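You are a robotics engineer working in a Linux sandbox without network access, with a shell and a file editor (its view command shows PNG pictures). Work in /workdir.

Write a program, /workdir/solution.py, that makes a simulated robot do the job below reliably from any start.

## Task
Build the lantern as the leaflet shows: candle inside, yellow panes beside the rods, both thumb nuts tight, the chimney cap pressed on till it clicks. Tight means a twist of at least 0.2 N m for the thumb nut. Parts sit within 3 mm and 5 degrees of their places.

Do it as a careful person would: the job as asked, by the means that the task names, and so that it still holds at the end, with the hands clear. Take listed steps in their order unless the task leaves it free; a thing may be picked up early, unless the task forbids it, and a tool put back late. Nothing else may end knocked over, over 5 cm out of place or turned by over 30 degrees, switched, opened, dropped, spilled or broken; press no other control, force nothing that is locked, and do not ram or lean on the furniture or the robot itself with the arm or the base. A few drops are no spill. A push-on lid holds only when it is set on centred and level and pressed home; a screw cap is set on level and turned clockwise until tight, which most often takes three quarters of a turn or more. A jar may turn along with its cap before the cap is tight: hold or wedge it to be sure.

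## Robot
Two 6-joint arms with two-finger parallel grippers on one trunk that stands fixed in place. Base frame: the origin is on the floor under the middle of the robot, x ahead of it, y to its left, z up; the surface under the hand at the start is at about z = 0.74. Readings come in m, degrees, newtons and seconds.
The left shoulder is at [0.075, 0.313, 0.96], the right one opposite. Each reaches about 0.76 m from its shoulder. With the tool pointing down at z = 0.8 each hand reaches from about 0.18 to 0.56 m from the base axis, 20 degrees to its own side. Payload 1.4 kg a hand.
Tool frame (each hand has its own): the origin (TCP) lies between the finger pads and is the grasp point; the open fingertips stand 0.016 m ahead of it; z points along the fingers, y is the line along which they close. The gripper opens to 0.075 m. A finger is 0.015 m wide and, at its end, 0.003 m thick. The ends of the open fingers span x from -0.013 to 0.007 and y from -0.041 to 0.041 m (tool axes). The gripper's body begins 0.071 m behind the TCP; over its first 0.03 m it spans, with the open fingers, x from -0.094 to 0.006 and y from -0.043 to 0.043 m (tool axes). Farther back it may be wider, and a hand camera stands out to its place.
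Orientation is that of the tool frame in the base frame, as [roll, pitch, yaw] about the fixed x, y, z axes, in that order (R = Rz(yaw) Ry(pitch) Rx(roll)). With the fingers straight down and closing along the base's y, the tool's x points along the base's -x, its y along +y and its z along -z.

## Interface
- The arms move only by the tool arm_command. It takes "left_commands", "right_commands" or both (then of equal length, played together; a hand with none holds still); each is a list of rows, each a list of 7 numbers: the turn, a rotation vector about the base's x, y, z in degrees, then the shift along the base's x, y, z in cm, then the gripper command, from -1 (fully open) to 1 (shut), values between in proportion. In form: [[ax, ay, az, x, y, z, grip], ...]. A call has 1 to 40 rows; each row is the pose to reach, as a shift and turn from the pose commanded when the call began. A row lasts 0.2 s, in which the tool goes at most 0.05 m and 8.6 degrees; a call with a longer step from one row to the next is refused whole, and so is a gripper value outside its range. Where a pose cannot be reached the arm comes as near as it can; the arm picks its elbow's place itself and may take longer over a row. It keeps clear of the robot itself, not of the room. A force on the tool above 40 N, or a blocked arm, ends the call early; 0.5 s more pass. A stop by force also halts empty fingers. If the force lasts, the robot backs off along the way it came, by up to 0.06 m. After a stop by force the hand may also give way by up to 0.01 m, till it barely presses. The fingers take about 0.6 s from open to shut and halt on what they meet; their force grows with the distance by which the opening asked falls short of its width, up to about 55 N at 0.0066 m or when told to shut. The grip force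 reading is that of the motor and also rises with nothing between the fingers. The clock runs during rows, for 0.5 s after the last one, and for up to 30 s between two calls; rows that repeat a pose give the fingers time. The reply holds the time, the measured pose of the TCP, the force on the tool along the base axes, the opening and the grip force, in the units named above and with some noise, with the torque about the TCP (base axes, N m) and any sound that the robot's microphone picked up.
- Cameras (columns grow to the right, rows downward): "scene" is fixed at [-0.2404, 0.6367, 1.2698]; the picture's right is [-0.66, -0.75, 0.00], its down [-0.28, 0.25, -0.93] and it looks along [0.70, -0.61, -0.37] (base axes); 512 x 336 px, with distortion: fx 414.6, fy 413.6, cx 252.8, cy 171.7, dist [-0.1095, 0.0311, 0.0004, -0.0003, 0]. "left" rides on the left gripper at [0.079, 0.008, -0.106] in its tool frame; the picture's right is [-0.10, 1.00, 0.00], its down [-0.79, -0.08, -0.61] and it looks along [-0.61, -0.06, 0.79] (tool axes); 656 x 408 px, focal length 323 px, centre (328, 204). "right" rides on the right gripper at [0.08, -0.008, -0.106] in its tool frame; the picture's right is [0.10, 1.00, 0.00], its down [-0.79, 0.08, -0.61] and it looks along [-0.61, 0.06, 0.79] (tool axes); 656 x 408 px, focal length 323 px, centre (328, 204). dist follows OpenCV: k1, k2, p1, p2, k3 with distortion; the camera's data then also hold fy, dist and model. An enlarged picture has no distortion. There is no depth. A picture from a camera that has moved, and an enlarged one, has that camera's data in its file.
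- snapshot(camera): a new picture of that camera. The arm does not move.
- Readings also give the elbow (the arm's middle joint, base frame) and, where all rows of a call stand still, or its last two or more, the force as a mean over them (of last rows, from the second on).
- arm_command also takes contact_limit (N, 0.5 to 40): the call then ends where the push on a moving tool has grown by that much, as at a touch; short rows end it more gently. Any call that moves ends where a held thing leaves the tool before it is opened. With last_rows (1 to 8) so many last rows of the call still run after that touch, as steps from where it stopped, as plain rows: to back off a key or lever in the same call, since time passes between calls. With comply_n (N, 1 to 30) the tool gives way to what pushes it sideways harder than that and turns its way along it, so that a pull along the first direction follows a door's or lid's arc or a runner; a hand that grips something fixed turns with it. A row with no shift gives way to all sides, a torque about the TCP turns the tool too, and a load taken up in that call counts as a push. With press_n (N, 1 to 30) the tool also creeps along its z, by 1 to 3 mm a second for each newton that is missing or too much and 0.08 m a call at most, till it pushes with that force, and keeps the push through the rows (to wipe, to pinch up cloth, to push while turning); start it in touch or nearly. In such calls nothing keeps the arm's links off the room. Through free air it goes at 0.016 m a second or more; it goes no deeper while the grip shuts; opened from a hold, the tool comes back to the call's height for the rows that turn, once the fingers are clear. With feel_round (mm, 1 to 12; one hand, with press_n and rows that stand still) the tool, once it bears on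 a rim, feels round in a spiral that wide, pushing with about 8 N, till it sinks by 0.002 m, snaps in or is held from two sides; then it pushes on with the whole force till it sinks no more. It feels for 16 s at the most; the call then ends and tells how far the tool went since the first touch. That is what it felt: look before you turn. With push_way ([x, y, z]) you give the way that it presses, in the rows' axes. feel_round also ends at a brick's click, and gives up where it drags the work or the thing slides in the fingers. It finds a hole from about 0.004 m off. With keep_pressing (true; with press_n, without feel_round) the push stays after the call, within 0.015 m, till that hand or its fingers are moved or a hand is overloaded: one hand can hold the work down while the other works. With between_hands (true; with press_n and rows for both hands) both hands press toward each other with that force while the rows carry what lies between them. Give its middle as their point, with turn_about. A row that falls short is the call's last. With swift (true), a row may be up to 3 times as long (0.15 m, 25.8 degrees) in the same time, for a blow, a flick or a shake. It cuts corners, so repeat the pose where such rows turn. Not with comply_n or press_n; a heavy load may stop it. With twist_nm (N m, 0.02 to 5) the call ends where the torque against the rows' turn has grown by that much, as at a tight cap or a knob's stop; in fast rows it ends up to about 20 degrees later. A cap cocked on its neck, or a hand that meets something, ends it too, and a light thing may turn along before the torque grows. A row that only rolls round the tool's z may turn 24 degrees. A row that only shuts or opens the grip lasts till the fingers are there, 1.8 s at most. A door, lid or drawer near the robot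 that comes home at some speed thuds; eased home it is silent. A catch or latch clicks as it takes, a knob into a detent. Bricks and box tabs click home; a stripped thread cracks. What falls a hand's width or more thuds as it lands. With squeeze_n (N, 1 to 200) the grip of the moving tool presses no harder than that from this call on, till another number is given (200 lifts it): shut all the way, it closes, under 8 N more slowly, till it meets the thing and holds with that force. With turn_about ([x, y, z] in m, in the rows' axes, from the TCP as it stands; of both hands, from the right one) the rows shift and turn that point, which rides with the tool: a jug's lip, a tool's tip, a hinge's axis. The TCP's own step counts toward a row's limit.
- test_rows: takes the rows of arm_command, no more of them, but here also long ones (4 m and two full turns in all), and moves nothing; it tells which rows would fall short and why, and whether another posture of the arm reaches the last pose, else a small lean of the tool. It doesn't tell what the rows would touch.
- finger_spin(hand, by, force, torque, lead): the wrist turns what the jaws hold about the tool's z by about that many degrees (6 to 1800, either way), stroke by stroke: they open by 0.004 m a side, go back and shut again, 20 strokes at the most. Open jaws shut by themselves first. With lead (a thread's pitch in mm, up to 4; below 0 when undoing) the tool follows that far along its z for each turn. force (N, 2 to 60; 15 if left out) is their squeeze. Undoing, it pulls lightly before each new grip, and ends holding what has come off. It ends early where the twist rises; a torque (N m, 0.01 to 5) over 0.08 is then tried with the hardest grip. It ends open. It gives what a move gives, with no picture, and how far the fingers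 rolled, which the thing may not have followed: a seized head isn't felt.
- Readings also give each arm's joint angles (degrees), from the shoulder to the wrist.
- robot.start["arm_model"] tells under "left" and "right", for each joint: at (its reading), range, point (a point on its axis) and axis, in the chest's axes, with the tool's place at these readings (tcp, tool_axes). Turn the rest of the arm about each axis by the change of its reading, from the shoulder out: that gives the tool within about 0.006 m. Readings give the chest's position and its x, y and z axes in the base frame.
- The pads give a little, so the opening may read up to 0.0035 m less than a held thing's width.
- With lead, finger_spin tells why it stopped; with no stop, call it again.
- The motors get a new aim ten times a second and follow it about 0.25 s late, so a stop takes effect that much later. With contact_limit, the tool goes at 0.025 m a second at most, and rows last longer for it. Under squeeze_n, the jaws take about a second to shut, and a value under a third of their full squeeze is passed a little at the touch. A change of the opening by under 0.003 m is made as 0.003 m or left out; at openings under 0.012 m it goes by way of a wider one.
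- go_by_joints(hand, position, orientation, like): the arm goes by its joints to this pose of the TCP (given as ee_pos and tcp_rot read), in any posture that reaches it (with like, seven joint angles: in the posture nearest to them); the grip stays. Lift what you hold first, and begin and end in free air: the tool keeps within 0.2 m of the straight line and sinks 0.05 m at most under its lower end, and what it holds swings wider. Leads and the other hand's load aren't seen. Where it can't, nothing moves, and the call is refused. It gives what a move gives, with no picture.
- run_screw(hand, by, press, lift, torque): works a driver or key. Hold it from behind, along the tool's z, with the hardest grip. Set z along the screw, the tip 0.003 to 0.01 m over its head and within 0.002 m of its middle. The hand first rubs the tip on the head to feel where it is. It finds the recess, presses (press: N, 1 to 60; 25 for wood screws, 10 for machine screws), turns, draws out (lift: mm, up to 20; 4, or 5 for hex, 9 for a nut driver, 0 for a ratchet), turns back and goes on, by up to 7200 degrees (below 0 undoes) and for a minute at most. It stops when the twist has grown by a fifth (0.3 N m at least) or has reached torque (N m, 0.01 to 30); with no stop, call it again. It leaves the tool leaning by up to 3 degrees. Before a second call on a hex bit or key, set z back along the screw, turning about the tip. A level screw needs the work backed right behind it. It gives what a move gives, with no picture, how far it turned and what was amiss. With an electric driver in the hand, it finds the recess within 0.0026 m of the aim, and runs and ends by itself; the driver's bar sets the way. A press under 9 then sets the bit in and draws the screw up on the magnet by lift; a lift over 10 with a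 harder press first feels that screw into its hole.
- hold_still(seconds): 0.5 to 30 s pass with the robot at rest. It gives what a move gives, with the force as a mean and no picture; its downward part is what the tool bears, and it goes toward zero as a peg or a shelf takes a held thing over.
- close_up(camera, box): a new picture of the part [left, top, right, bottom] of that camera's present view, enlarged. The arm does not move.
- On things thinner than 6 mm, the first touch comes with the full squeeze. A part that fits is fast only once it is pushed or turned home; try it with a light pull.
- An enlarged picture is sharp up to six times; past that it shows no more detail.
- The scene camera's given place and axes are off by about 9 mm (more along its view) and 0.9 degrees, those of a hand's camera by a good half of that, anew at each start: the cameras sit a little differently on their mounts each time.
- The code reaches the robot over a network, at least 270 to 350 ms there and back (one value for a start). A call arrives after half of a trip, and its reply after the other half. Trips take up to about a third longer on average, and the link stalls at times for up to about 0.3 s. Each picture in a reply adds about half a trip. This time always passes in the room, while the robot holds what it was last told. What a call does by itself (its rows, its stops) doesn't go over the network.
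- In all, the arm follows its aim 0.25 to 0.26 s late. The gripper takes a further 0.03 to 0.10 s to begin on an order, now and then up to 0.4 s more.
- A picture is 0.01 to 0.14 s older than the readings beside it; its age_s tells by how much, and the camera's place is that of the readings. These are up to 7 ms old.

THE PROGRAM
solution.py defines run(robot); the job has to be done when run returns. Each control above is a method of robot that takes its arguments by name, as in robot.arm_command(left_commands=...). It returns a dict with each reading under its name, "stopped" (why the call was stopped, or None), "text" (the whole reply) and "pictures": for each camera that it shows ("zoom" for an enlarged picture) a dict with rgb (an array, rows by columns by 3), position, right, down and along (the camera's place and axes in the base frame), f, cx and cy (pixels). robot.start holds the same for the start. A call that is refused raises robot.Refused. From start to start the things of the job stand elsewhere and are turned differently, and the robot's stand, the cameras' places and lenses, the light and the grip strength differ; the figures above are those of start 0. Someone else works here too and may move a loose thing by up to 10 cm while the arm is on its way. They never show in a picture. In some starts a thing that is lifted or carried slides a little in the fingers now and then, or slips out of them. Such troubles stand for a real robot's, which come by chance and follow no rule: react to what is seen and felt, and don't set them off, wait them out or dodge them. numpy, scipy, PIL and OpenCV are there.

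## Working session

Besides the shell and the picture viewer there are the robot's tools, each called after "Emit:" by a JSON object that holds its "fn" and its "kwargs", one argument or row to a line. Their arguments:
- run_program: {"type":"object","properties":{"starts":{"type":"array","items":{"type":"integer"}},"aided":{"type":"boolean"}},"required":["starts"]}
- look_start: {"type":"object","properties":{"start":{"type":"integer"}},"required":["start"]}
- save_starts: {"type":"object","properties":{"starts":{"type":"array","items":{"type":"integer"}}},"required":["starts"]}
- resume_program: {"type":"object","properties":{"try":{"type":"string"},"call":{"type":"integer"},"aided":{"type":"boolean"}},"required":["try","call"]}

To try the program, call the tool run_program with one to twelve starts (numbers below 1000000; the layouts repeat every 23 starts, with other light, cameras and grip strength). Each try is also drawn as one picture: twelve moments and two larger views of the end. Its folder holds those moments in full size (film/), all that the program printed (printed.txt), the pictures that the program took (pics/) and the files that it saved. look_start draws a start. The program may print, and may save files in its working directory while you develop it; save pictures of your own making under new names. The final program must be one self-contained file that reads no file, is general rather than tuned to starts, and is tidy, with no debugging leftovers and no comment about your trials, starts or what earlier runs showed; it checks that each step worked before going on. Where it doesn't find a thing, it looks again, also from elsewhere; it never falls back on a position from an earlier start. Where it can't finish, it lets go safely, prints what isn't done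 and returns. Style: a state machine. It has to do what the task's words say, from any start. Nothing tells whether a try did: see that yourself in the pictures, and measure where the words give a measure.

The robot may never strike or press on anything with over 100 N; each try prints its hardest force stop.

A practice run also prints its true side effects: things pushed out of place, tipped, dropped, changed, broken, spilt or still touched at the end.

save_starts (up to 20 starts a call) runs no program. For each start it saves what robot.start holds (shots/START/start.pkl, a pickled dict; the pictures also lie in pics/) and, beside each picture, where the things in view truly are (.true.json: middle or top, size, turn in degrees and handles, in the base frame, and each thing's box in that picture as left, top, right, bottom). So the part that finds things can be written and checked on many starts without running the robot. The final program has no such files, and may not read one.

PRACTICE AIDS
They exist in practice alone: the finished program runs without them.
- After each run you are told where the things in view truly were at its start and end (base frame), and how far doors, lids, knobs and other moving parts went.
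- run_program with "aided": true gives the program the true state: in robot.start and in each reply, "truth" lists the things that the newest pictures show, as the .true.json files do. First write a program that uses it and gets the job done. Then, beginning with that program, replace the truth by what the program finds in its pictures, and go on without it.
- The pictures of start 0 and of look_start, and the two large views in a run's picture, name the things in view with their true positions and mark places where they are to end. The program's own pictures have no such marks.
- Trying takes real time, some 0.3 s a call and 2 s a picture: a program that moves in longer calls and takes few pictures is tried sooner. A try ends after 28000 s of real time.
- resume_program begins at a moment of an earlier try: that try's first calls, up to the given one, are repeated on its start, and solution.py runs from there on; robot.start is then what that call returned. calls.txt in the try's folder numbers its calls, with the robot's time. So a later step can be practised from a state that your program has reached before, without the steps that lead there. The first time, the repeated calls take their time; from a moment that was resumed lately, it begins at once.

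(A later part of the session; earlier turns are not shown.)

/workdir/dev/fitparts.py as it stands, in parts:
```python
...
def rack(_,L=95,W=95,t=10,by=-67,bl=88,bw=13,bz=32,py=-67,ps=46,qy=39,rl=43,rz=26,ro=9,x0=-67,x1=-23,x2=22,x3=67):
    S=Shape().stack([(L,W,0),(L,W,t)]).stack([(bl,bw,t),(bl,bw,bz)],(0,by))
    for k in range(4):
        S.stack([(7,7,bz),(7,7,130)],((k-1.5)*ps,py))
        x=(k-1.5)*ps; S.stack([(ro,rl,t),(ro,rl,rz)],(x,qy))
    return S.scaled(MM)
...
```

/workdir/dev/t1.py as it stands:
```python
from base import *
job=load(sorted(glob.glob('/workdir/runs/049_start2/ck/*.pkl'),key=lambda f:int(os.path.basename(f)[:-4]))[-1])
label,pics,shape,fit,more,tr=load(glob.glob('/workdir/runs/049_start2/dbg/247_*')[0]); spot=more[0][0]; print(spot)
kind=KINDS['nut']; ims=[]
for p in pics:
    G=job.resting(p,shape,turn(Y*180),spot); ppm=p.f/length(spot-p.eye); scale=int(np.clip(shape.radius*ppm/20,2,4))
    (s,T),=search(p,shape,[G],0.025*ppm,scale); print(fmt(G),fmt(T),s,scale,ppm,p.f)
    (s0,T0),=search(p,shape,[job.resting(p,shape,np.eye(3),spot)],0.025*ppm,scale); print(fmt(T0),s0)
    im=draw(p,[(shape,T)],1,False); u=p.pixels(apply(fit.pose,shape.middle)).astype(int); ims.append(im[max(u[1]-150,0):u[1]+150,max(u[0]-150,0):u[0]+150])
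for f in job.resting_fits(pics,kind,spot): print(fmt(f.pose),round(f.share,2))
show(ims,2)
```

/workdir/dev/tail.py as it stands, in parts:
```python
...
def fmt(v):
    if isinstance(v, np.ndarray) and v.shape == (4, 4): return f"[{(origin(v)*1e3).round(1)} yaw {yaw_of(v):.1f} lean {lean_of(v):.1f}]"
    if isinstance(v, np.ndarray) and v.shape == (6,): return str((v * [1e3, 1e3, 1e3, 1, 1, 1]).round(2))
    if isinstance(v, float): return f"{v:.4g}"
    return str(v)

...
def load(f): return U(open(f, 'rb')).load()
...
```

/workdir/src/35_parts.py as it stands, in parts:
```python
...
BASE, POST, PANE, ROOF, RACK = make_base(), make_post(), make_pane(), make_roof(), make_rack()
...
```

```bash
cd /workdir; ls runs | tail -8; for s in 280 283 289; do echo "== $s"; grep -a -E "=====|TROUBLE|dropped|plan_rim|found|shut|at grasp|meeting" runs/052_start$s/trace.txt | awk '/dropped/{f=1} f' | cut -c1-260 | head -48; done
```

```text
050_start274
051_start277
051_start280
051_start283
051_start287
052_start280
052_start283
052_start289
== 280
207 t438 dropped 3 scene [[426.5 266.6 903.9] yaw -131.8 lean 169.1] [([0.514, 0.389, 0.802], -93.0, 4), ([0.47, 0.338, 0.797], -87.0, 55)]
208 t438 dropped 3 right [[426.5 266.6 903.9] yaw -131.8 lean 169.1] [([0.514, 0.389, 0.802], -93.0, 4), ([0.47, 0.338, 0.797], -87.0, 55)]
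209 t438 dropped 3 left [[426.5 266.6 903.9] yaw -131.8 lean 169.1] [([0.514, 0.389, 0.802], -93.0, 4), ([0.47, 0.338, 0.797], -87.0, 55)]
209 t438 TROUBLE insert dropped on purpose
209 t438/551/39 ===== recover 
212 t444/554/39 ===== find 
224 t466 found red pane [[431.2 316.4 766.8] yaw -86.7 lean 55.7]
224 t466/579/45 ===== choose 
224 t466/579/45 ===== fetch red pane
227 t483 at grasp [-0.74  0.61 -0.98 -0.13 -0.01 -0.12]
229 t485 shut 0.0026 [-0.68  0.31 -0.79  0.03 -0.1  -0.2 ]
230 t487/599/45 ===== insert 
243 t522/660/51 ===== leave 
248 t528/672/54 ===== choose 
248 t528 plan_rim 5.091 left [[506.7 299.5 838.6] yaw -178.8 lean 116.6] slant -20
248 t528/674/56 ===== fetch red pane
252 t548 at grasp [ 2.    0.73  0.23 -0.06  0.08  0.28]
254 t551 shut 0.0024 [-6.68 10.74 -0.21 -2.67 -1.59  1.21]
255 t554/693/56 ===== insert 
255 t554/693/56 ===== pass_on 
255 t554 meeting [[471.8  58.5 965.2] yaw -147.5 lean 102.2] [[404.5 -10.5 996.5] yaw -76.4 lean 114.1] [-12.0, 27.0, 125.0, -44.0, -46.0, 96.0] [54.0, 11.0, 120.0, -7.0, -33.0, 64.0]
263 t585 at grasp [ 0.38 -0.21  0.55  0.01 -0.11 -0.02]
265 t589 shut 0.0026 [ 0.13 -0.57  0.45  0.01 -0.11 -0.02]
270 t601/751/60 ===== insert 
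270 t601/751/60 ===== pass_on 
270 t601 meeting [[429.5 -38.7 980. ] yaw 165.0 lean 90.0] [[448.3  39.2 980. ] yaw -170.0 lean 90.0] [14.0, 35.0, 121.0, -62.0, 63.0, -91.0] [-13.0, 36.0, 118.0, -65.0, -64.0, 89.0]
278 t632 at grasp [-0.8   0.76  0.06  0.01  0.08  0.06]
280 t635 shut 0.0026 [-0.41  0.72 -0.01 -0.08  0.07 -0.04]
285 t647/807/62 ===== insert 
289 t656 dropped 4 scene [[ 462.   -15.7 1007.7] yaw -165.7 lean 97.7] [([0.461, -0.025, 0.749], -25.0, 84)]
290 t656 dropped 4 right [[ 462.   -15.7 1007.7] yaw -165.7 lean 97.7] [([0.461, -0.025, 0.749], -25.0, 84)]
291 t656 dropped 4 left [[ 462.   -15.7 1007.7] yaw -165.7 lean 97.7] [([0.461, -0.025, 0.749], -25.0, 84)]
291 t656 TROUBLE insert dropped on purpose
291 t656/821/63 ===== recover 
294 t662/824/63 ===== find 
316 t719 found red pane [[483.4  12.9 743.3] yaw -25.3 lean 84.6]
316 t719/886/77 ===== choose 
316 t719 plan_rim inf
316 t719/889/80 ===== regrip red pane
316 t719 TROUBLE regrip no way to take the red pane
316 t719/889/80 ===== recover 
316 t719/889/80 ===== find 
339 t787 found red pane [[483.4  13.3 743.8] yaw 154.9 lean 85.1]
339 t787/957/94 ===== choose 
339 t787 plan_rim inf
339 t787/959/97 ===== regrip red pane
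339 t787 TROUBLE regrip no way to take the red pane
339 t787/959/97 ===== recover 
== 283
259 t586 dropped 5 scene [[458.6 251.7 913. ] yaw -119.8 lean 168.2] [([0.435, 0.292, 0.818], -105.0, 31), ([0.413, 0.347, 0.802], -87.0, 4), ([0.368, 0.345, 0.802], -87.0, 3)]
260 t586 dropped 5 right [[458.6 251.7 913. ] yaw -119.8 lean 168.2] [([0.435, 0.292, 0.818], -105.0, 31), ([0.413, 0.347, 0.802], -87.0, 4), ([0.368, 0.345, 0.802], -87.0, 3)]
261 t586 dropped 5 left [[458.6 251.7 913. ] yaw -119.8 lean 168.2] [([0.435, 0.292, 0.818], -105.0, 31), ([0.413, 0.347, 0.802], -87.0, 4), ([0.368, 0.345, 0.802], -87.0, 3)]
261 t586 TROUBLE insert dropped on purpose
261 t586/683/41 ===== recover 
264 t592/686/41 ===== find 
310 t706 found red pane [[465.2 287.9 765.2] yaw 74.7 lean 32.1]
310 t706/809/68 ===== choose 
310 t706/809/68 ===== fetch red pane
313 t723 at grasp [-0.1   1.22 -1.2   0.25 -0.09 -0.1 ]
315 t726 shut 0.0025 [-0.61 -0.28 -2.93  0.22 -0.08  0.19]
316 t728/828/68 ===== insert 
335 t777/909/73 ===== leave 
340 t782/918/73 ===== choose 
340 t782/919/73 ===== fetch red pane
343 t799 at grasp [-0.25  1.47 -1.4  -0.09  0.31  0.03]
345 t802 shut 0.0191 [ 1.29 -0.81 -0.47  0.01  0.17 -0.85]
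345 t802 TROUBLE fetch the fingers missed the red pane
345 t802/936/75 ===== recover 
348 t806/942/75 ===== find 
366 t849 found red pane [[456.8 260.3 776.4] yaw 51.3 lean 54.1]
366 t849/989/86 ===== choose 
366 t849 plan_rim 2.113 right [[424.9 246.7 815. ] yaw -66.5 lean 122.8] slant 0
366 t849/991/87 ===== fetch red pane
369 t866 at grasp [-0.67 -1.12 -0.64  0.07 -0.06  0.21]
371 t869 shut 0.0028 [ 0.83 -1.77 -0.48  0.03 -0.    0.27]
372 t872/1011/88 ===== insert 
372 t872/1011/88 ===== pass_on 
372 t872 meeting [[451.1 -53.3 966.8] yaw -22.6 lean 101.4] [[ 415.2   11.7 1009.6] yaw 69.6 lean 131.6] [17.0, 11.0, 131.0, -30.0, 62.0, 61.0] [-45.0, 3.0, 109.0, 17.0, 1.0, -54.0]
379 t897 at grasp [ 0.8  -0.76  1.6   0.2   0.16  0.01]
381 t900 shut 0.0025 [-0.45 -0.29  1.4  -0.01  0.05  0.13]
386 t910/1064/89 ===== insert 
390 t919 dropped 1 scene [[ 367.9    3.  1004. ] yaw 73.0 lean 136.9] [([0.454, -0.073, 0.748], -97.0, 89), ([0.41, 0.334, 0.802], -103.0, 4)]
391 t919 dropped 1 right [[ 367.9    3.  1004. ] yaw 73.0 lean 136.9] [([0.454, -0.073, 0.748], -97.0, 89), ([0.41, 0.334, 0.802], -103.0, 4)]
392 t919 dropped 1 left [[ 367.9    3.  1004. ] yaw 73.0 lean 136.9] [([0.454, -0.073, 0.748], -97.0, 89), ([0.41, 0.334, 0.802], -103.0, 4)]
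392 t919 TROUBLE insert dropped on purpose
392 t919/1077/90 ===== recover 
395 t925/1080/90 ===== find 
417 t977 found red pane [[406.3 -64.7 746.8] yaw -96.2 lean 90.3]
417 t977/1135/103 ===== choose 
417 t977 plan_rim inf
417 t977/1137/106 ===== regrip red pane
417 t977 TROUBLE regrip no way to take the red pane
417 t977/1137/106 ===== recover 
417 t977/1137/106 ===== find 
440 t1044 found red pane [[404.7 -64.8 746.8] yaw -96.6 lean 89.5]
440 t1044/1206/118 ===== choose 
440 t1044 plan_rim inf
== 289
262 t558 dropped 1 scene [[474.4 217.5 875.5] yaw -117.2 lean 163.4] [([0.511, 0.248, 0.802], -99.0, 4), ([0.466, 0.245, 0.782], -99.0, 54)]
263 t558 dropped 1 right [[474.4 217.5 875.5] yaw -117.2 lean 163.4] [([0.511, 0.248, 0.802], -99.0, 4), ([0.466, 0.245, 0.782], -99.0, 54)]
264 t558 dropped 1 left [[474.4 217.5 875.5] yaw -117.2 lean 163.4] [([0.511, 0.248, 0.802], -99.0, 4), ([0.466, 0.245, 0.782], -99.0, 54)]
264 t558 TROUBLE insert dropped on purpose
264 t558/691/36 ===== recover 
267 t564/695/36 ===== find 
279 t598 found red pane [[431.  251.4 751.2] yaw -98.9 lean 53.8]
279 t598/729/45 ===== choose 
279 t598/729/46 ===== fetch red pane
282 t609 at grasp [ 0.06 -0.91  0.17  0.27 -0.04  0.12]
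284 t612 shut 0.0025 [ 0.38 -0.35  0.31  0.12  0.06 -0.07]
285 t614/744/46 ===== insert 
295 t640/786/47 ===== leave 
300 t645/794/48 ===== choose 
300 t645 plan_rim 2.406 right [[502.3 193.9 810.7] yaw -170.1 lean 107.4] slant -10
300 t645/796/50 ===== fetch red pane
304 t663 at grasp [-1.52  2.52 -0.29 -0.07 -0.42 -0.45]
306 t666 shut 0.0027 [-3.97  9.36 -0.08 -1.58  0.06 -1.02]
307 t669/816/50 ===== insert 
307 t669/816/50 ===== pass_on 
307 t669 meeting [[442.5 -67.5 977. ] yaw 138.1 lean 112.5] [[ 422.3   29.4 1001.1] yaw 41.9 lean 112.5] [11.0, 14.0, 129.0, -19.0, 53.0, -105.0] [-28.0, 0.0, 126.0, -7.0, -39.0, -65.0]
313 t691 at grasp [-0.1  -0.45  0.1  -0.07 -0.09 -0.03]
315 t694 shut 0.0025 [ 0.49 -1.19 -0.37  0.13  0.07 -0.22]
320 t704/857/52 ===== insert 
324 t714 dropped 5 scene [[ 369.8  -31.8 1033.1] yaw 57.8 lean 126.6] [([0.486, -0.192, 0.75], 40.0, 96)]
325 t714 dropped 5 right [[ 369.8  -31.8 1033.1] yaw 57.8 lean 126.6] [([0.486, -0.192, 0.75], 40.0, 96)]
326 t714 dropped 5 left [[ 369.8  -31.8 1033.1] yaw 57.8 lean 126.6] [([0.486, -0.192, 0.75], 40.0, 96)]
326 t714 TROUBLE insert dropped on purpose
326 t714/870/52 ===== recover 
329 t720/874/52 ===== find 
359 t792 found red pane [[ 458.4 -152.   745.3] yaw -139.7 lean 85.2]
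359 t792/947/69 ===== choose 
359 t792 plan_rim inf
359 t792/950/72 ===== regrip red pane
359 t792 TROUBLE regrip no way to take the red pane
359 t792/950/72 ===== recover 
359 t792/950/72 ===== find 
382 t860 found red pane [[ 460.  -152.8  744.8] yaw -139.7 lean 85.0]
382 t860/1014/84 ===== choose 
382 t860 plan_rim inf
382 t860/1016/86 ===== regrip red pane
382 t860 TROUBLE regrip no way to take the red pane
382 t860/1016/86 ===== recover 
382 t860/1016/86 ===== find 
415 t956 found red pane [[ 460.1 -152.5  744.4] yaw 40.0 lean 84.4]
415 t956/1107/102 ===== choose 
415 t956 plan_rim inf
415 t956/1110/105 ===== regrip red pane
```

```bash
cd /workdir; ls runs/052_start280/ck | sort -n | tr '\n' ' '; echo; sed -n 1,200p src/60_workplace.py
```

```text
0.pkl 23.pkl 46.pkl 75.pkl 81.pkl 89.pkl 94.pkl 100.pkl 111.pkl 116.pkl 122.pkl 133.pkl 138.pkl 144.pkl 156.pkl 161.pkl 174.pkl 180.pkl 191.pkl 196.pkl 202.pkl 209.pkl 212.pkl 224.pkl 230.pkl 243.pkl 248.pkl 255.pkl 270.pkl 285.pkl 291.pkl 294.pkl 316.pkl 339.pkl 361.pkl 383.pkl 405.pkl 427.pkl 
# ---------------------------------------------------------------- the workplace

# Ways to look at something: heading, steepness, distance, and the camera's roll and pan.
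VIEWS = np.array(list(itertools.product(
    range(-120, 121, 15), range(22, 90, 8), (0.8, 1, 1.2, 1.45, 1.75), range(-70, 71, 35), (-22, 0, 22))))
PARKED = {hand: pose((0.29, root[1], 1.04), tool_axes(0, 20)) for hand, root in ROOTS.items()}


class Thing:
    """A part or a fixture; it rides on its parent, which may be another thing or an arm."""

    def __init__(self, kind, T, parent=None):
        self.kind, self.shape = kind, kind.shape
        self.parent, self.local, self.slot = parent, T, None
        self.fitted = self.lost = False
        self.fast = self.shape not in FASTENERS

    @property
    def pose(self):
        return self.local if self.parent is None else self.parent.pose @ self.local

    @property
    def centre(self):
        return apply(self.pose, self.shape.middle)

    def put(self, T, parent=None):
        self.local, self.parent = T if parent is None else inverse(parent.pose) @ T, parent


class Workplace:
    """The two arms and the things that are known to be around them; plans moves between them."""

    MARGIN, LIMBS_APART = 22 * MM, 140 * MM
    CLEAR_SIGHT = 20.0

    def __init__(self, robot):
        self.robot = robot
        self.calibration = Calibration({
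            hand: inverse(read_tool(robot.start, hand)) @ read_camera(robot.start["pictures"][hand])
            for hand in ROOTS})
        self.left, self.right = self.arms = [Arm(robot, hand, self.calibration) for hand in ROOTS]
        self.things, self.setbacks, self.chance = [], 0, np.random.default_rng(0)

    def other(self, arm):
        return self.right if arm is self.left else self.left

    def named(self, name):
        return [thing for thing in self.things if thing.kind.name == name]

    @property
    def base(self):
        return self.named("base")[0]

    @property
    def rack(self):
        return self.named("rack")[0]

    def group(self, thing):
        """A thing with all that rides on it."""
        return [other for other in self.things if thing in (other, other.parent)]

    def whole(self, thing):
        """What a thing stands in, or else the thing itself."""
        return thing.parent if thing.parent in self.things else thing

    def obstacles(self, *ignored):
        return [Blocker(PLATFORM, np.eye(4), 10 * MM), Blocker(TRUNK, np.eye(4), 0),
                *(Blocker(thing.shape, thing.pose, 0) for thing in self.things if thing not in ignored)]

    def other_hand(self, arm):
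        other = self.other(arm)
        return Blocker(other.shape, other.pose, 30 * MM)

    def gap(self, bodies, T, obstacles, limit=MARGIN):
        """How far bodies (shape and pose on the tool) stay from everything, the tool being at T."""
        gap = limit
        for shape, local in bodies:
            place = T @ local
            gap = min(gap, apply(place, shape.corners)[:, 2].min() - TABLE)
            for other in obstacles:
                reach = max(gap, 1 * MM) + other.margin
                gap = min(gap, gap_between(shape, place, other.shape, other.pose, reach) - other.margin)
        return gap

    def elbow_room(self, arm, q, beside):
        """How far an arm at the angles q stays from itself, and from the other arm at the angles beside."""
        apart = cdist(limbs(arm.hand, q), limbs(self.other(arm).hand, beside)).min() - self.LIMBS_APART
        return min(apart, fold_room(arm.hand, q))

    @staticmethod
    def bodies(arm):
        return [(arm.shape, np.eye(4))] + ([(arm.held.shape, arm.held.local)] if arm.held else [])

    def route(self, arm, goal):
        """Joint angles that take the tool to the goal, clear of everything; None if no way is found."""
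        bodies, obstacles = self.bodies(arm), [*self.obstacles(arm.held), self.other_hand(arm)]
        first, last, ends = arm.goal, arm.joints(goal), [arm.aimed, goal]

        def clearance(q, T):
            return min(self.gap(bodies, T, obstacles), self.elbow_room(arm, q, self.other(arm).q))

        end_gaps = [clearance(q, T) - 3 * MM for q, T in zip((first, last), ends)]
        if end_gaps[1] < -3 * MM:
            return None
        lowest = min(T[2, 3] for T in ends) - 5 * MM

        def free(q):
            T = self.calibration.tool(arm.hand, q)
            needed = min(self.MARGIN, *(gap + 0.15 * length(origin(T) - origin(end))
                                        for gap, end in zip(end_gaps, ends)))
            return T[2, 3] > lowest and T[0, 3] < 0.72 and clearance(q, T) > needed - 0.1 * MM

        stops = [arm.joints(rise(T, height)) for T in ends for height in (0.02, 0.04, 0.07, 0.1, 0.15)]
        stops += [first + share * (last - first) + self.chance.normal((0, -0.5, -0.3, 0, 0, 0)) * size
                  for share, size in itertools.product((0, 0.5, 1), np.geomspace(4, 30, 40))]
        return shortest_way(np.vstack([first, last, np.clip(stops, JOINT_LOW + 2, JOINT_HIGH - 2)]), free)

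    def travel(self, arm, T, exact=False, ask_way=True):
        if not exact and near(arm.aimed, T, 5 * MM, 2):
            return
        path = self.route(arm, T)
        if path is None and ask_way:
            self.park(self.other(arm))
            path = self.route(arm, T)
        if path is None:
            raise Trouble(f"no free way for the {arm.hand} arm")
        if exact:
            arm.settle(path)
        else:
            arm.play(path)

    def park(self, arm):
        self.travel(arm, PARKED[arm.hand], ask_way=False)

    def vantage(self, arm, subject, points, distance, elevation, azimuth=None, tried=(), beside=None):
        """A pose of the tool from which its camera shows the points, unlike the views tried and
        clear of the other hand, parked or at the poses beside. After setbacks the choice varies."""
        target, mount = points.mean(0), self.calibration.mount(arm.hand)
        if azimuth is None:
            azimuth = heading(target - ROOTS[arm.hand])
        turned_by, steep, stretch, roll, pan = VIEWS.T
        sights = np.array([toward(*angles) for angles in zip(azimuth + turned_by, -steep)])
        costs = np.square([turned_by / 35, (steep - elevation) / 16, np.log(stretch) / 0.3, roll / 45, pan / 16]).sum(0)
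        costs += sum(8 * np.exp((sights @ old - 1) / 0.06) for old in tried)
        costs += self.chance.random(len(VIEWS)) * min(2 * self.setbacks, 6)
        other = self.other(arm)
        beside = beside or [PARKED[other.hand]]
        bodies, postures = self.bodies(arm), [other.joints(T) for T in beside]
        obstacles = [*self.obstacles(arm.held), *(Blocker(other.shape, T, 15 * MM) for T in beside)]
        blockers = [*self.blockers(arm, subject)[1:], *(Blocker(other.shape, T, 0) for T in beside[:1])]
        foreground = np.array([(target[0] - 0.07, target[1], TABLE)])
        best, least = None, math.inf
        for k in np.argsort(costs):
            if costs[k] >= least:
                break
            sight, eye = sights[k], target - sights[k] * distance * stretch[k]
            R = turn(sight * roll[k]) @ tool_axes(heading(sight), 90 - steep[k] - self.CLEAR_SIGHT)
            R = R @ turn(mount[:3, 1] * pan[k])
            T = pose(eye - R @ origin(mount), R)
            q = arm.joints(T)
            room = min([0.03, *(self.elbow_room(arm, q, posture) for posture in postures)]) if joint_room(q) > 5 else 0
            if room > 0.015:
                room = self.gap(bodies, T, obstacles, room)
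            if room > 0.015:
                cost = (costs[k] + 300 * (0.03 - room) + 12 * hidden(eye, points, blockers).mean()
                        + 6 * PLATFORM.hides(eye, foreground, 0)[0])
                if cost < least:
                    best, least = T, cost
                    self.view_cost = cost, VIEWS[k]  #DBG
        if best is None:
            raise Trouble(f"no place for the {arm.hand} arm to look from")
        return best

    def blockers(self, arm, subject):
        """What may hide the subject's things from an arm's camera."""
        other = self.other(arm)
        return [Blocker(other.shape, other.pose, 6 * MM), Blocker(PLATFORM, np.eye(4), 8 * MM),
                *(Blocker(thing.shape, thing.pose, 1 * MM) for thing in self.things
                  if thing not in subject and thing.shape is not BOARD)]

    def look(self, arm, points=None, most=4.0):
        """A picture from the arm's camera, enlarged as far as the points stay in it."""
        if points is None:
            data = self.robot.snapshot(camera=arm.hand)["pictures"][arm.hand]
        else:
            box = zoom_box(arm.lens, arm.camera, points, most)
            data = self.robot.close_up(camera=arm.hand, box=box)["pictures"]["zoom"]
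        given = self.calibration.given_mounts[arm.hand]
        arm.q = backward(arm.hand, read_camera(data) @ inverse(given))
        picture = Picture(data, arm.camera)
        picture.mask_out(hand_shape(arm.opening), arm.pose, picture.f / 60)
        picture.tag = (arm.hand, self.robot.calls, arm.q)  #DBG
        return picture


def shortest_way(stops, free):
    """The shortest way from the first of these joint angles to the second, by way of any others."""
    strides = (stops[:, None] - stops) / JOINT_STRIDE
    costs, counts = np.linalg.norm(strides, axis=2) + 1, np.abs(strides).max(2).astype(int) + 1
```

```bash
cd /workdir; awk '/^207 /{f=1} f' runs/052_start280/trace.txt | cut -c1-230 | head -75
```

```text
207 t438 dropped 3 scene [[426.5 266.6 903.9] yaw -131.8 lean 169.1] [([0.514, 0.389, 0.802], -93.0, 4), ([0.47, 0.338, 0.797], -87.0, 55)]
208 t438 dropped 3 right [[426.5 266.6 903.9] yaw -131.8 lean 169.1] [([0.514, 0.389, 0.802], -93.0, 4), ([0.47, 0.338, 0.797], -87.0, 55)]
209 t438 dropped 3 left [[426.5 266.6 903.9] yaw -131.8 lean 169.1] [([0.514, 0.389, 0.802], -93.0, 4), ([0.47, 0.338, 0.797], -87.0, 55)]
209 t438 TROUBLE insert dropped on purpose
209 t438/551/39 ===== recover 
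212 t444/554/39 ===== find 
216 t450 seen_at red pane share 0.28 n 466 [[467.3 385.6 748.8] yaw 86.6 lean 0.5] [ 0.35  1.31  0.24  0.05 -0.27  0.15] 0.4141
224 t466 identify red pane share 0.85 n 599 [[431.2 316.4 766.8] yaw -86.7 lean 55.7]  [(0.85, 'red pane', 56), (0.51, 'red pane', 66)]
224 t466 found red pane [[431.2 316.4 766.8] yaw -86.7 lean 55.7]
224 t466/579/45 ===== choose 
224 t466/579/45 ===== fetch red pane
226 t478 refresh rack share 0.83 n 135 [[443.4 346.2 738.3] yaw -3.7 lean 0.5] [ 0.36 -0.4  -0.45 -0.12  0.09 -0.1 ]
227 t483 at grasp [-0.74  0.61 -0.98 -0.13 -0.01 -0.12]
229 t485 shut 0.0026 [-0.68  0.31 -0.79  0.03 -0.1  -0.2 ]
230 t487/599/45 ===== insert 
233 t500 anchor share 0.83 n 675 [[284.  -19.2 740.1] yaw 76.1 lean 0.1] [-0.99 -1.31  0.07 -0.01  0.07 -0.17] 
234 t500 anchor share 0.94 n 637 [[282.4 -17.9 740.8] yaw 76.2 lean 0.1] [ 0.    0.64  0.78 -0.06 -0.03 -0.06] 
234 t500 observe red pane share 0.96 n 276 [[333.1 -26.3 885.6] yaw -103.1 lean 0.7] [-1.39  0.39  2.44  0.17  0.51  0.26] vs truth [ 0.  -1.   1.1] tilt 0 
235 t506 poised [-1.0988  1.3736 -0.9649]
236 t509 poised [-0.5627  0.4334 -1.2346]
237 t512 poised [ 0.0147  0.5392 -0.0808]
238 t514 lowered [ 0.5904 -0.2607 97.2862] [-0.03, 0.07, -0.4, 0.26, 0.12, 0.09]
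239 t514 anchor share 0.84 n 704 [[283.2 -18.7 740.2] yaw 76.2 lean 0.0] [-0.6  -0.41  0.22  0.05  0.02 -0.11] 
240 t514 anchor share 0.93 n 687 [[282.9 -17.9 740.2] yaw 76.3 lean 0.1] [ 0.17  0.13  0.23 -0.07 -0.05  0.01] 
240 t514 observe red pane share 0.94 n 263 [[331.6 -30.5 861.9] yaw -103.7 lean 0.3] [ 0.13 -0.1   0.83  0.06  0.31 -0.06] vs truth [ 0.5 -0.7  1.4] tilt 0 
241 t522 pushed [ 0.738  -0.1071  1.7628] [-0.08, -0.31, -1.21, 1.59, 0.31, 0.19]
241 t522 lowered [ 0.738  -0.1071  1.7628] [-0.08, -0.31, -1.21, 1.59, 0.31, 0.19]
242 t522 anchor share 0.89 n 586 [[283.1 -19.5 740.9] yaw 76.2 lean 0.0] [-1.37 -0.51  0.86  0.04 -0.   -0.09] 
243 t522 anchor share 0.94 n 886 [[282.8 -17.1 740.1] yaw 76.3 lean 0.0] [ 1.11  0.44  0.06  0.04 -0.01  0.01] 
243 t522 observe red pane share 0.71 n 16 [[331.7 -30.1 762.7] yaw -103.7 lean 0.1] [ 0.    0.25 -3.   -0.07 -0.05 -0.  ] vs truth [-0.1  0.1 -0.8] tilt 0 
243 t522/660/51 ===== leave 
247 t528 anchor share 0.87 n 647 [[283.  -19.  740.5] yaw 76.1 lean 0.0] [-0.81 -0.34  0.55  0.01  0.02 -0.15] 
248 t528 anchor share 0.92 n 1288 [[284.1 -17.5 740.6] yaw 76.4 lean 0.2] [ 0.97 -1.    0.6  -0.15  0.04  0.16] 
248 t528 observe red pane share 0.72 n 126 [[331.3 -29.9 762.3] yaw -103.7 lean 0.1] [-0.   -0.21 -1.67  0.06  0.04 -0.03] vs truth [ 0.3  0.2 -1.2] tilt 0 
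248 t528/672/54 ===== choose 
248 t528 plan_rim 5.091 left [[506.7 299.5 838.6] yaw -178.8 lean 116.6] slant -20
248 t528/674/56 ===== fetch red pane
251 t544 refresh rack share 0.94 n 157 [[442.8 345.1 738.8] yaw -3.0 lean 0.6] [-0.47 -1.19  0.47  0.22  0.11  0.72]
252 t548 at grasp [ 2.    0.73  0.23 -0.06  0.08  0.28]
254 t551 shut 0.0024 [-6.68 10.74 -0.21 -2.67 -1.59  1.21]
255 t554/693/56 ===== insert 
255 t554/693/56 ===== pass_on 
255 t554 meeting [[471.8  58.5 965.2] yaw -147.5 lean 102.2] [[404.5 -10.5 996.5] yaw -76.4 lean 114.1] [-12.0, 27.0, 125.0, -44.0, -46.0, 96.0] [54.0, 11.0, 120.0, -7.0, -33.0, 64.0]
260 t572 refresh red pane share 0.97 n 297 [[489.9  17.3 953.4] yaw -73.4 lean 66.1] [-3.11 -1.11 -5.08  0.06  2.98  0.03]
262 t581 refresh red pane share 0.97 n 197 [[489.3  17.1 953.3] yaw -73.1 lean 66.0] [ 0.01 -0.35  0.51 -0.18  0.27  0.11]
263 t585 at grasp [ 0.38 -0.21  0.55  0.01 -0.11 -0.02]
265 t589 shut 0.0026 [ 0.13 -0.57  0.45  0.01 -0.11 -0.02]
270 t601/751/60 ===== insert 
270 t601/751/60 ===== pass_on 
270 t601 meeting [[429.5 -38.7 980. ] yaw 165.0 lean 90.0] [[448.3  39.2 980. ] yaw -170.0 lean 90.0] [14.0, 35.0, 121.0, -62.0, 63.0, -91.0] [-13.0, 36.0, 118.0, -65.0, -64.0, 89.0]
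274 t617 refresh red pane share 0.91 n 296 [[430.4 -53.1 978.4] yaw -15.1 lean 90.6] [ 3.98  2.6  -1.63 -0.51 -0.    0.54]
277 t628 refresh red pane share 0.87 n 217 [[428.5 -53.  982.3] yaw -14.3 lean 90.2] [-1.94 -3.95 -0.41  0.41 -0.84 -0.1 ]
278 t632 at grasp [-0.8   0.76  0.06  0.01  0.08  0.06]
280 t635 shut 0.0026 [-0.41  0.72 -0.01 -0.08  0.07 -0.04]
285 t647/807/62 ===== insert 
289 t656 dropped 4 scene [[ 462.   -15.7 1007.7] yaw -165.7 lean 97.7] [([0.461, -0.025, 0.749], -25.0, 84)]
290 t656 dropped 4 right [[ 462.   -15.7 1007.7] yaw -165.7 lean 97.7] [([0.461, -0.025, 0.749], -25.0, 84)]
291 t656 dropped 4 left [[ 462.   -15.7 1007.7] yaw -165.7 lean 97.7] [([0.461, -0.025, 0.749], -25.0, 84)]
291 t656 TROUBLE insert dropped on purpose
291 t656/821/63 ===== recover 
294 t662/824/63 ===== find 
298 t670 seen_at red pane share 0.24 n 446 [[465.5 384.9 747.3] yaw 86.9 lean 0.6] [ 0.91  2.49 -1.35 -0.03 -0.24 -0.08] 0
306 t694 identify red pane share 0.74 n 315 [[421.   -8.9 743.7] yaw 64.2 lean 91.3]  [(0.0, 'red pane', 91), (0.0, 'red pane', 96)]
308 t702 candidates ['red pane'] [(0.16, [411.0, 12.0, 792.0]), (0.14, [388.0, -2.0, 792.0]), (0.11, [461.0, -14.0, 792.0]), (0.06, [468.0, -60.0, 792.0])]
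316 t719 identify red pane share 0.86 n 645 [[483.4  12.9 743.3] yaw -25.3 lean 84.6]  [(0.86, 'red pane', 85), (0.86, 'red pane', 85), (0.65, 'red pane', 91), (0.63, 'red pane', 92)]
316 t719 found red pane [[483.4  12.9 743.3] yaw -25.3 lean 84.6]
316 t719/886/77 ===== choose 
316 t719 plan_rim inf
316 t719/889/80 ===== regrip red pane
316 t719 TROUBLE regrip no way to take the red pane
316 t719/889/80 ===== recover 
316 t719/889/80 ===== find 
321 t744 seen_at red pane share 0.29 n 388 [[467.3 387.  750.3] yaw 87.1 lean 0.8] [ 3.11  0.86  1.74  0.17 -0.19  0.06] 0
329 t763 identify red pane share 0.76 n 221 [[420.9 -11.1 740.7] yaw -117.6 lean 91.5]  [(0.0, 'red pane', 92), (0.0, 'red pane', 84)]
331 t771 candidates ['red pane'] [(0.15, [409.0, 16.0, 792.0]), (0.14, [386.0, -0.0, 792.0]), (0.11, [460.0, -15.0, 792.0]), (0.06, [449.0, -67.0, 792.0])]
```

```bash
cd /workdir/dev; cat > /tmp/a.py <<'E'
from base import *
for c in (202,209,224,248,255):
    j=load(f'/workdir/runs/052_start280/ck/{c}.pkl')
    print(c,j.state, fmt(j.rack.pose))
    for t in j.things:
        if t.shape is PANE and not t.fitted: print('  ',t.kind.name,fmt(t.pose),t.parent and getattr(getattr(t.parent,'kind',None),'name','arm'),t.local is t.slot, None if t.slot is None else fmt(t.slot), t is j.part)
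E
cp /tmp/a.py t1.py; python3 t1.py; cat ../src/35_parts.py | sed -n 1,110p
```

```text
202 insert [[443.1 346.7 738.8] yaw -3.6 lean 0.4]
   yellow pane [[376.8 390.9 749.2] yaw 86.4 lean 0.4] rack True [[-69.  40.  10.] yaw 90.0 lean 0.0] False
   yellow pane [[422.7 388.  748.9] yaw 86.4 lean 0.4] rack True [[-23.  40.  10.] yaw 90.0 lean 0.0] False
   red pane [[468.6 385.4 787.4] yaw 86.5 lean 0.5] arm False [[23. 40. 10.] yaw 90.0 lean 0.0] True
   red pane [[514.5 382.3 748.2] yaw 86.4 lean 0.4] rack True [[69. 40. 10.] yaw 90.0 lean 0.0] False
209 recover [[443.1 346.7 738.8] yaw -3.6 lean 0.4]
   yellow pane [[376.8 390.9 749.2] yaw 86.4 lean 0.4] rack True [[-69.  40.  10.] yaw 90.0 lean 0.0] False
   yellow pane [[422.7 388.  748.9] yaw 86.4 lean 0.4] rack True [[-23.  40.  10.] yaw 90.0 lean 0.0] False
   red pane [[416.4 258.4 813.5] yaw 48.7 lean 9.3] arm False [[23. 40. 10.] yaw 90.0 lean 0.0] True
   red pane [[514.5 382.3 748.2] yaw 86.4 lean 0.4] rack True [[69. 40. 10.] yaw 90.0 lean 0.0] False
224 fetch [[443.1 346.7 738.8] yaw -3.6 lean 0.4]
   yellow pane [[376.8 390.9 749.2] yaw 86.4 lean 0.4] rack True [[-69.  40.  10.] yaw 90.0 lean 0.0] False
   yellow pane [[422.7 388.  748.9] yaw 86.4 lean 0.4] rack True [[-23.  40.  10.] yaw 90.0 lean 0.0] False
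   red pane [[514.5 382.3 748.2] yaw 86.4 lean 0.4] rack True [[69. 40. 10.] yaw 90.0 lean 0.0] True
   red pane [[431.2 316.4 766.8] yaw -86.7 lean 55.7] rack False [[23. 40. 10.] yaw 90.0 lean 0.0] False
248 fetch [[443.4 346.2 738.3] yaw -3.7 lean 0.5]
   yellow pane [[377.2 390.6 748.8] yaw 86.3 lean 0.5] rack True [[-69.  40.  10.] yaw 90.0 lean 0.0] False
   yellow pane [[423.1 387.7 748.4] yaw 86.3 lean 0.5] rack True [[-23.  40.  10.] yaw 90.0 lean 0.0] False
   red pane [[431.5 316.1 766.5] yaw -86.7 lean 55.8] rack False [[23. 40. 10.] yaw 90.0 lean 0.0] True
255 pass_on [[442.8 345.1 738.8] yaw -3.0 lean 0.6]
   yellow pane [[376.1 388.6 749.5] yaw 87.0 lean 0.6] rack True [[-69.  40.  10.] yaw 90.0 lean 0.0] False
   yellow pane [[422.1 386.2 749.1] yaw 87.0 lean 0.6] rack True [[-23.  40.  10.] yaw 90.0 lean 0.0] False
   red pane [[429.9 314.3 831.3] yaw -99.8 lean 59.2] arm False [[23. 40. 10.] yaw 90.0 lean 0.0] True
# ---------------------------------------------------------------- the parts
# Each part's frame has its origin in the middle of its underside, with z up.
# The shapes are drawn in millimetres.

TABLE = 0.74
SIDES = (-1, 1)
QUARTERS = list(itertools.product(SIDES, SIDES))
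RACK_ROW = (-69, -23, 23, 69)


def make_base():
    shape = Shape().stack([(94, 67, 0), (94, 67, 5)]).stack([(92, 65, 5), (92, 65, 24)])
    for i, j in QUARTERS:
        shape.loop(rectangle(7.4, 7.4, 24, (50 * i, 50 * j)))
    for i in SIDES:
        shape.lathe([(6.5, 24), (6.5, 130)], (80.1 * i, 0))
        shape.lathe([(3, 130), (3, 146)], (80.1 * i, 0), rims=(-1,))
    return shape.lathe([(23, 24), (23, 34)]).circle(19.5, 34).scaled(MM)


def make_post():
    def bar(half, taper, centre):
        tip = half - taper
        shape.stack([(tip, tip, 0), (half, half, 5), (half, half, 119), (tip, tip, 124)], centre)
    shape = Shape()
    bar(3, 0.95, (0, 0))
    for i, j in QUARTERS:
        bar(2.57, 1.08, (4.43 * i, 4.43 * j))
    return shape.scaled(MM)


def make_pane():
    shape = Shape()
    half = (45, 0), (46.5, 2), (46.5, 103), (45, 105)
    rim = [*half, *((-x, z) for x, z in half[::-1])]
    for side in SIDES:
        shape.loop([vec(x, 1.5 * side, z) for x, z in rim])
    return shape.solid([a for a, _ in shape.lines]).scaled(MM)


def make_roof():
    shape = Shape().stack([(94, 67, 0), (94, 67, 4)]).stack([(48, 56.1, 4), (17, 17, 28.1)])
    shape.lathe([(15, 28.1), (15, 53.8)])
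    shape.lathe([(11.5, 53.8), (11.5, 59.5), (10.3, 62.6)], rims=(0, 2))
    return shape.circle(4, 4, (80, 0)).circle(4, 4, (-80, 0)).scaled(MM)


def make_rack():
    shape = Shape().stack([(95, 95, 0), (95, 95, 10)])
    shape.stack([(88, 15.8, 10), (88, 15.8, 34)], (0, -66))
    for x in RACK_ROW:
        shape.loop(rectangle(8, 8, 34, (x, -66)))
        shape.stack([(7.5, 45, 10), (7.5, 45, 30)], (x, 40))
    return shape.scaled(MM)


@lru_cache(maxsize=None)
def make_hand(half, camera=False):
    """The gripper in its tool frame, for half its opening; its edges are those its camera sees."""
    shape = Shape()
    for side in SIDES:
        tip, knuckle, root, outer, heel = (
            [vec(x, side * (y + half), z) for x, y, z in corners] for corners in (
                [(-7.7, -0.2, 14.8), (6, 0, 16), (6, 2.8, 16), (-7.7, 2.7, 14.8)],
                [(6.1, 0.3, -11.4), (6.2, 7.6, -11.4), (-28.5, 1, -11.4), (-28.5, 6, -11.4)],
                [(8.2, 20, -63.1), (8.2, 4, -63.1), (-66, 2, -55), (-70, 22, -63)],
                [(6.2, 25.2, -53.2)],
                [(-44.7, 1.3, -30.6)]))
        shape.path(heel + tip[:3] + knuckle[1:2] + outer).path(root[:2])
        shape.solid(tip + knuckle).solid(knuckle + outer + root)
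    shape.solid(np.vstack([rectangle(51, max(43, half + 25), z, (-44, 0)) for z in (-65, -101)]))
    shape.solid(np.vstack([rectangle(34, 34, z, (-44, 0)) for z in (-101, -250)]))
    if camera:
        lens = pose((80, 0, -106), turn(-Y * 37.5))
        shape.solid(apply(lens, np.vstack([rectangle(22, 30, z) for z in (3, -28)])))
        shape.solid(np.vstack([rectangle(50, 12, z, (40, 0)) for z in (-122, -140)]))
    return shape.scaled(MM)


def hand_shape(opening, camera=False):
    return make_hand(round(opening / MM * 2) / 4, camera)


BASE, POST, PANE, ROOF, RACK = make_base(), make_post(), make_pane(), make_roof(), make_rack()
CANDLE = Shape().lathe([(17.5, 0), (19, 1.6), (19, 58.5), (18.4, 59.8)]).scaled(MM)
NUT = Shape().lathe([(12.8, 5), (12.8, 15.1)]).lathe([(7, 0), (7, 5)])
NUT = NUT.circle(3.3, 0).circle(3.3, 15.1).scaled(MM)
CAP = Shape(smooth=True).lathe([(17, 0), (17, 13.8), (12.2, 20.6), (1, 24)], rims=(0, 1, 2))
CAP = CAP.circle(11.8, 0).scaled(MM)
FASTENERS, THREAD, PITCH = (NUT, CAP), 6.3 * MM, 1 * MM
BOARD = Shape().stack([(110, 110, 0), (110, 110, 10)]).scaled(MM)
TRUNK = Shape().stack([(60, 120, 885), (60, 120, 1300)]).scaled(MM)
PLATFORM = Shape().stack([(150, 500, 740), (150, 500, 885)]).scaled(MM)

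# How a thing looks and how it is held. spin: the turn that leaves it as it was, 0 if it is round;
# leans: the angles at which it may come to rest; weight and squeeze in newtons; hold: the point by
# which it is gripped; sides: the turn between the ways to grip it there; width: its thickness
# there; depth: how far along the fingers that point comes to lie (these in millimetres).
Kind = namedtuple("Kind", "name shape colours spin leans weight squeeze hold sides width depth")
KINDS = {row[0]: Kind(*row) for row in (
    ("base", BASE, ("green",), 180, (0,), 13, 200, (80.1, 0, 84), 15, 13, -3),
    ("rack", RACK, ("wood", "brass", "red"), 360, (0,), 5, 200, (-70, -66, 25), 180, 32, 7),
    ("board", BOARD, ("wood",), 90, (0,), 0, None, None, None, None, None),
    ("candle", CANDLE, ("white", "grey"), 0, (0, 70, 90), 0.6, 25, (0, 0, 40), 15, 38, 6),
    ("post", POST, ("brass",), 90, (0, 90), 1.4, 200, (0, 0, 110), 90, 14, 5),
    ("red pane", PANE, ("red",), 180, (0,), 0.7, 25, (0, 0, 88), 180, 3, 5),
    ("yellow pane", PANE, ("brass",), 180, (0,), 0.7, 25, (0, 0, 88), 180, 3, 5),
    ("roof", ROOF, ("green",), 180, (0,), 1.7, 200, (0, 0, 41), 10, 30, 8),
    ("nut", NUT, ("brass",), 0, (0, 22, 52, 90, 180), 0.4, 30, (0, 0, 10), 15, 25, 10),
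    ("cap", CAP, ("brass",), 0, (0, 20, 35, 90, 160, 180), 0.5, 30, (0, 0, 8), 15, 34, 11))}
```

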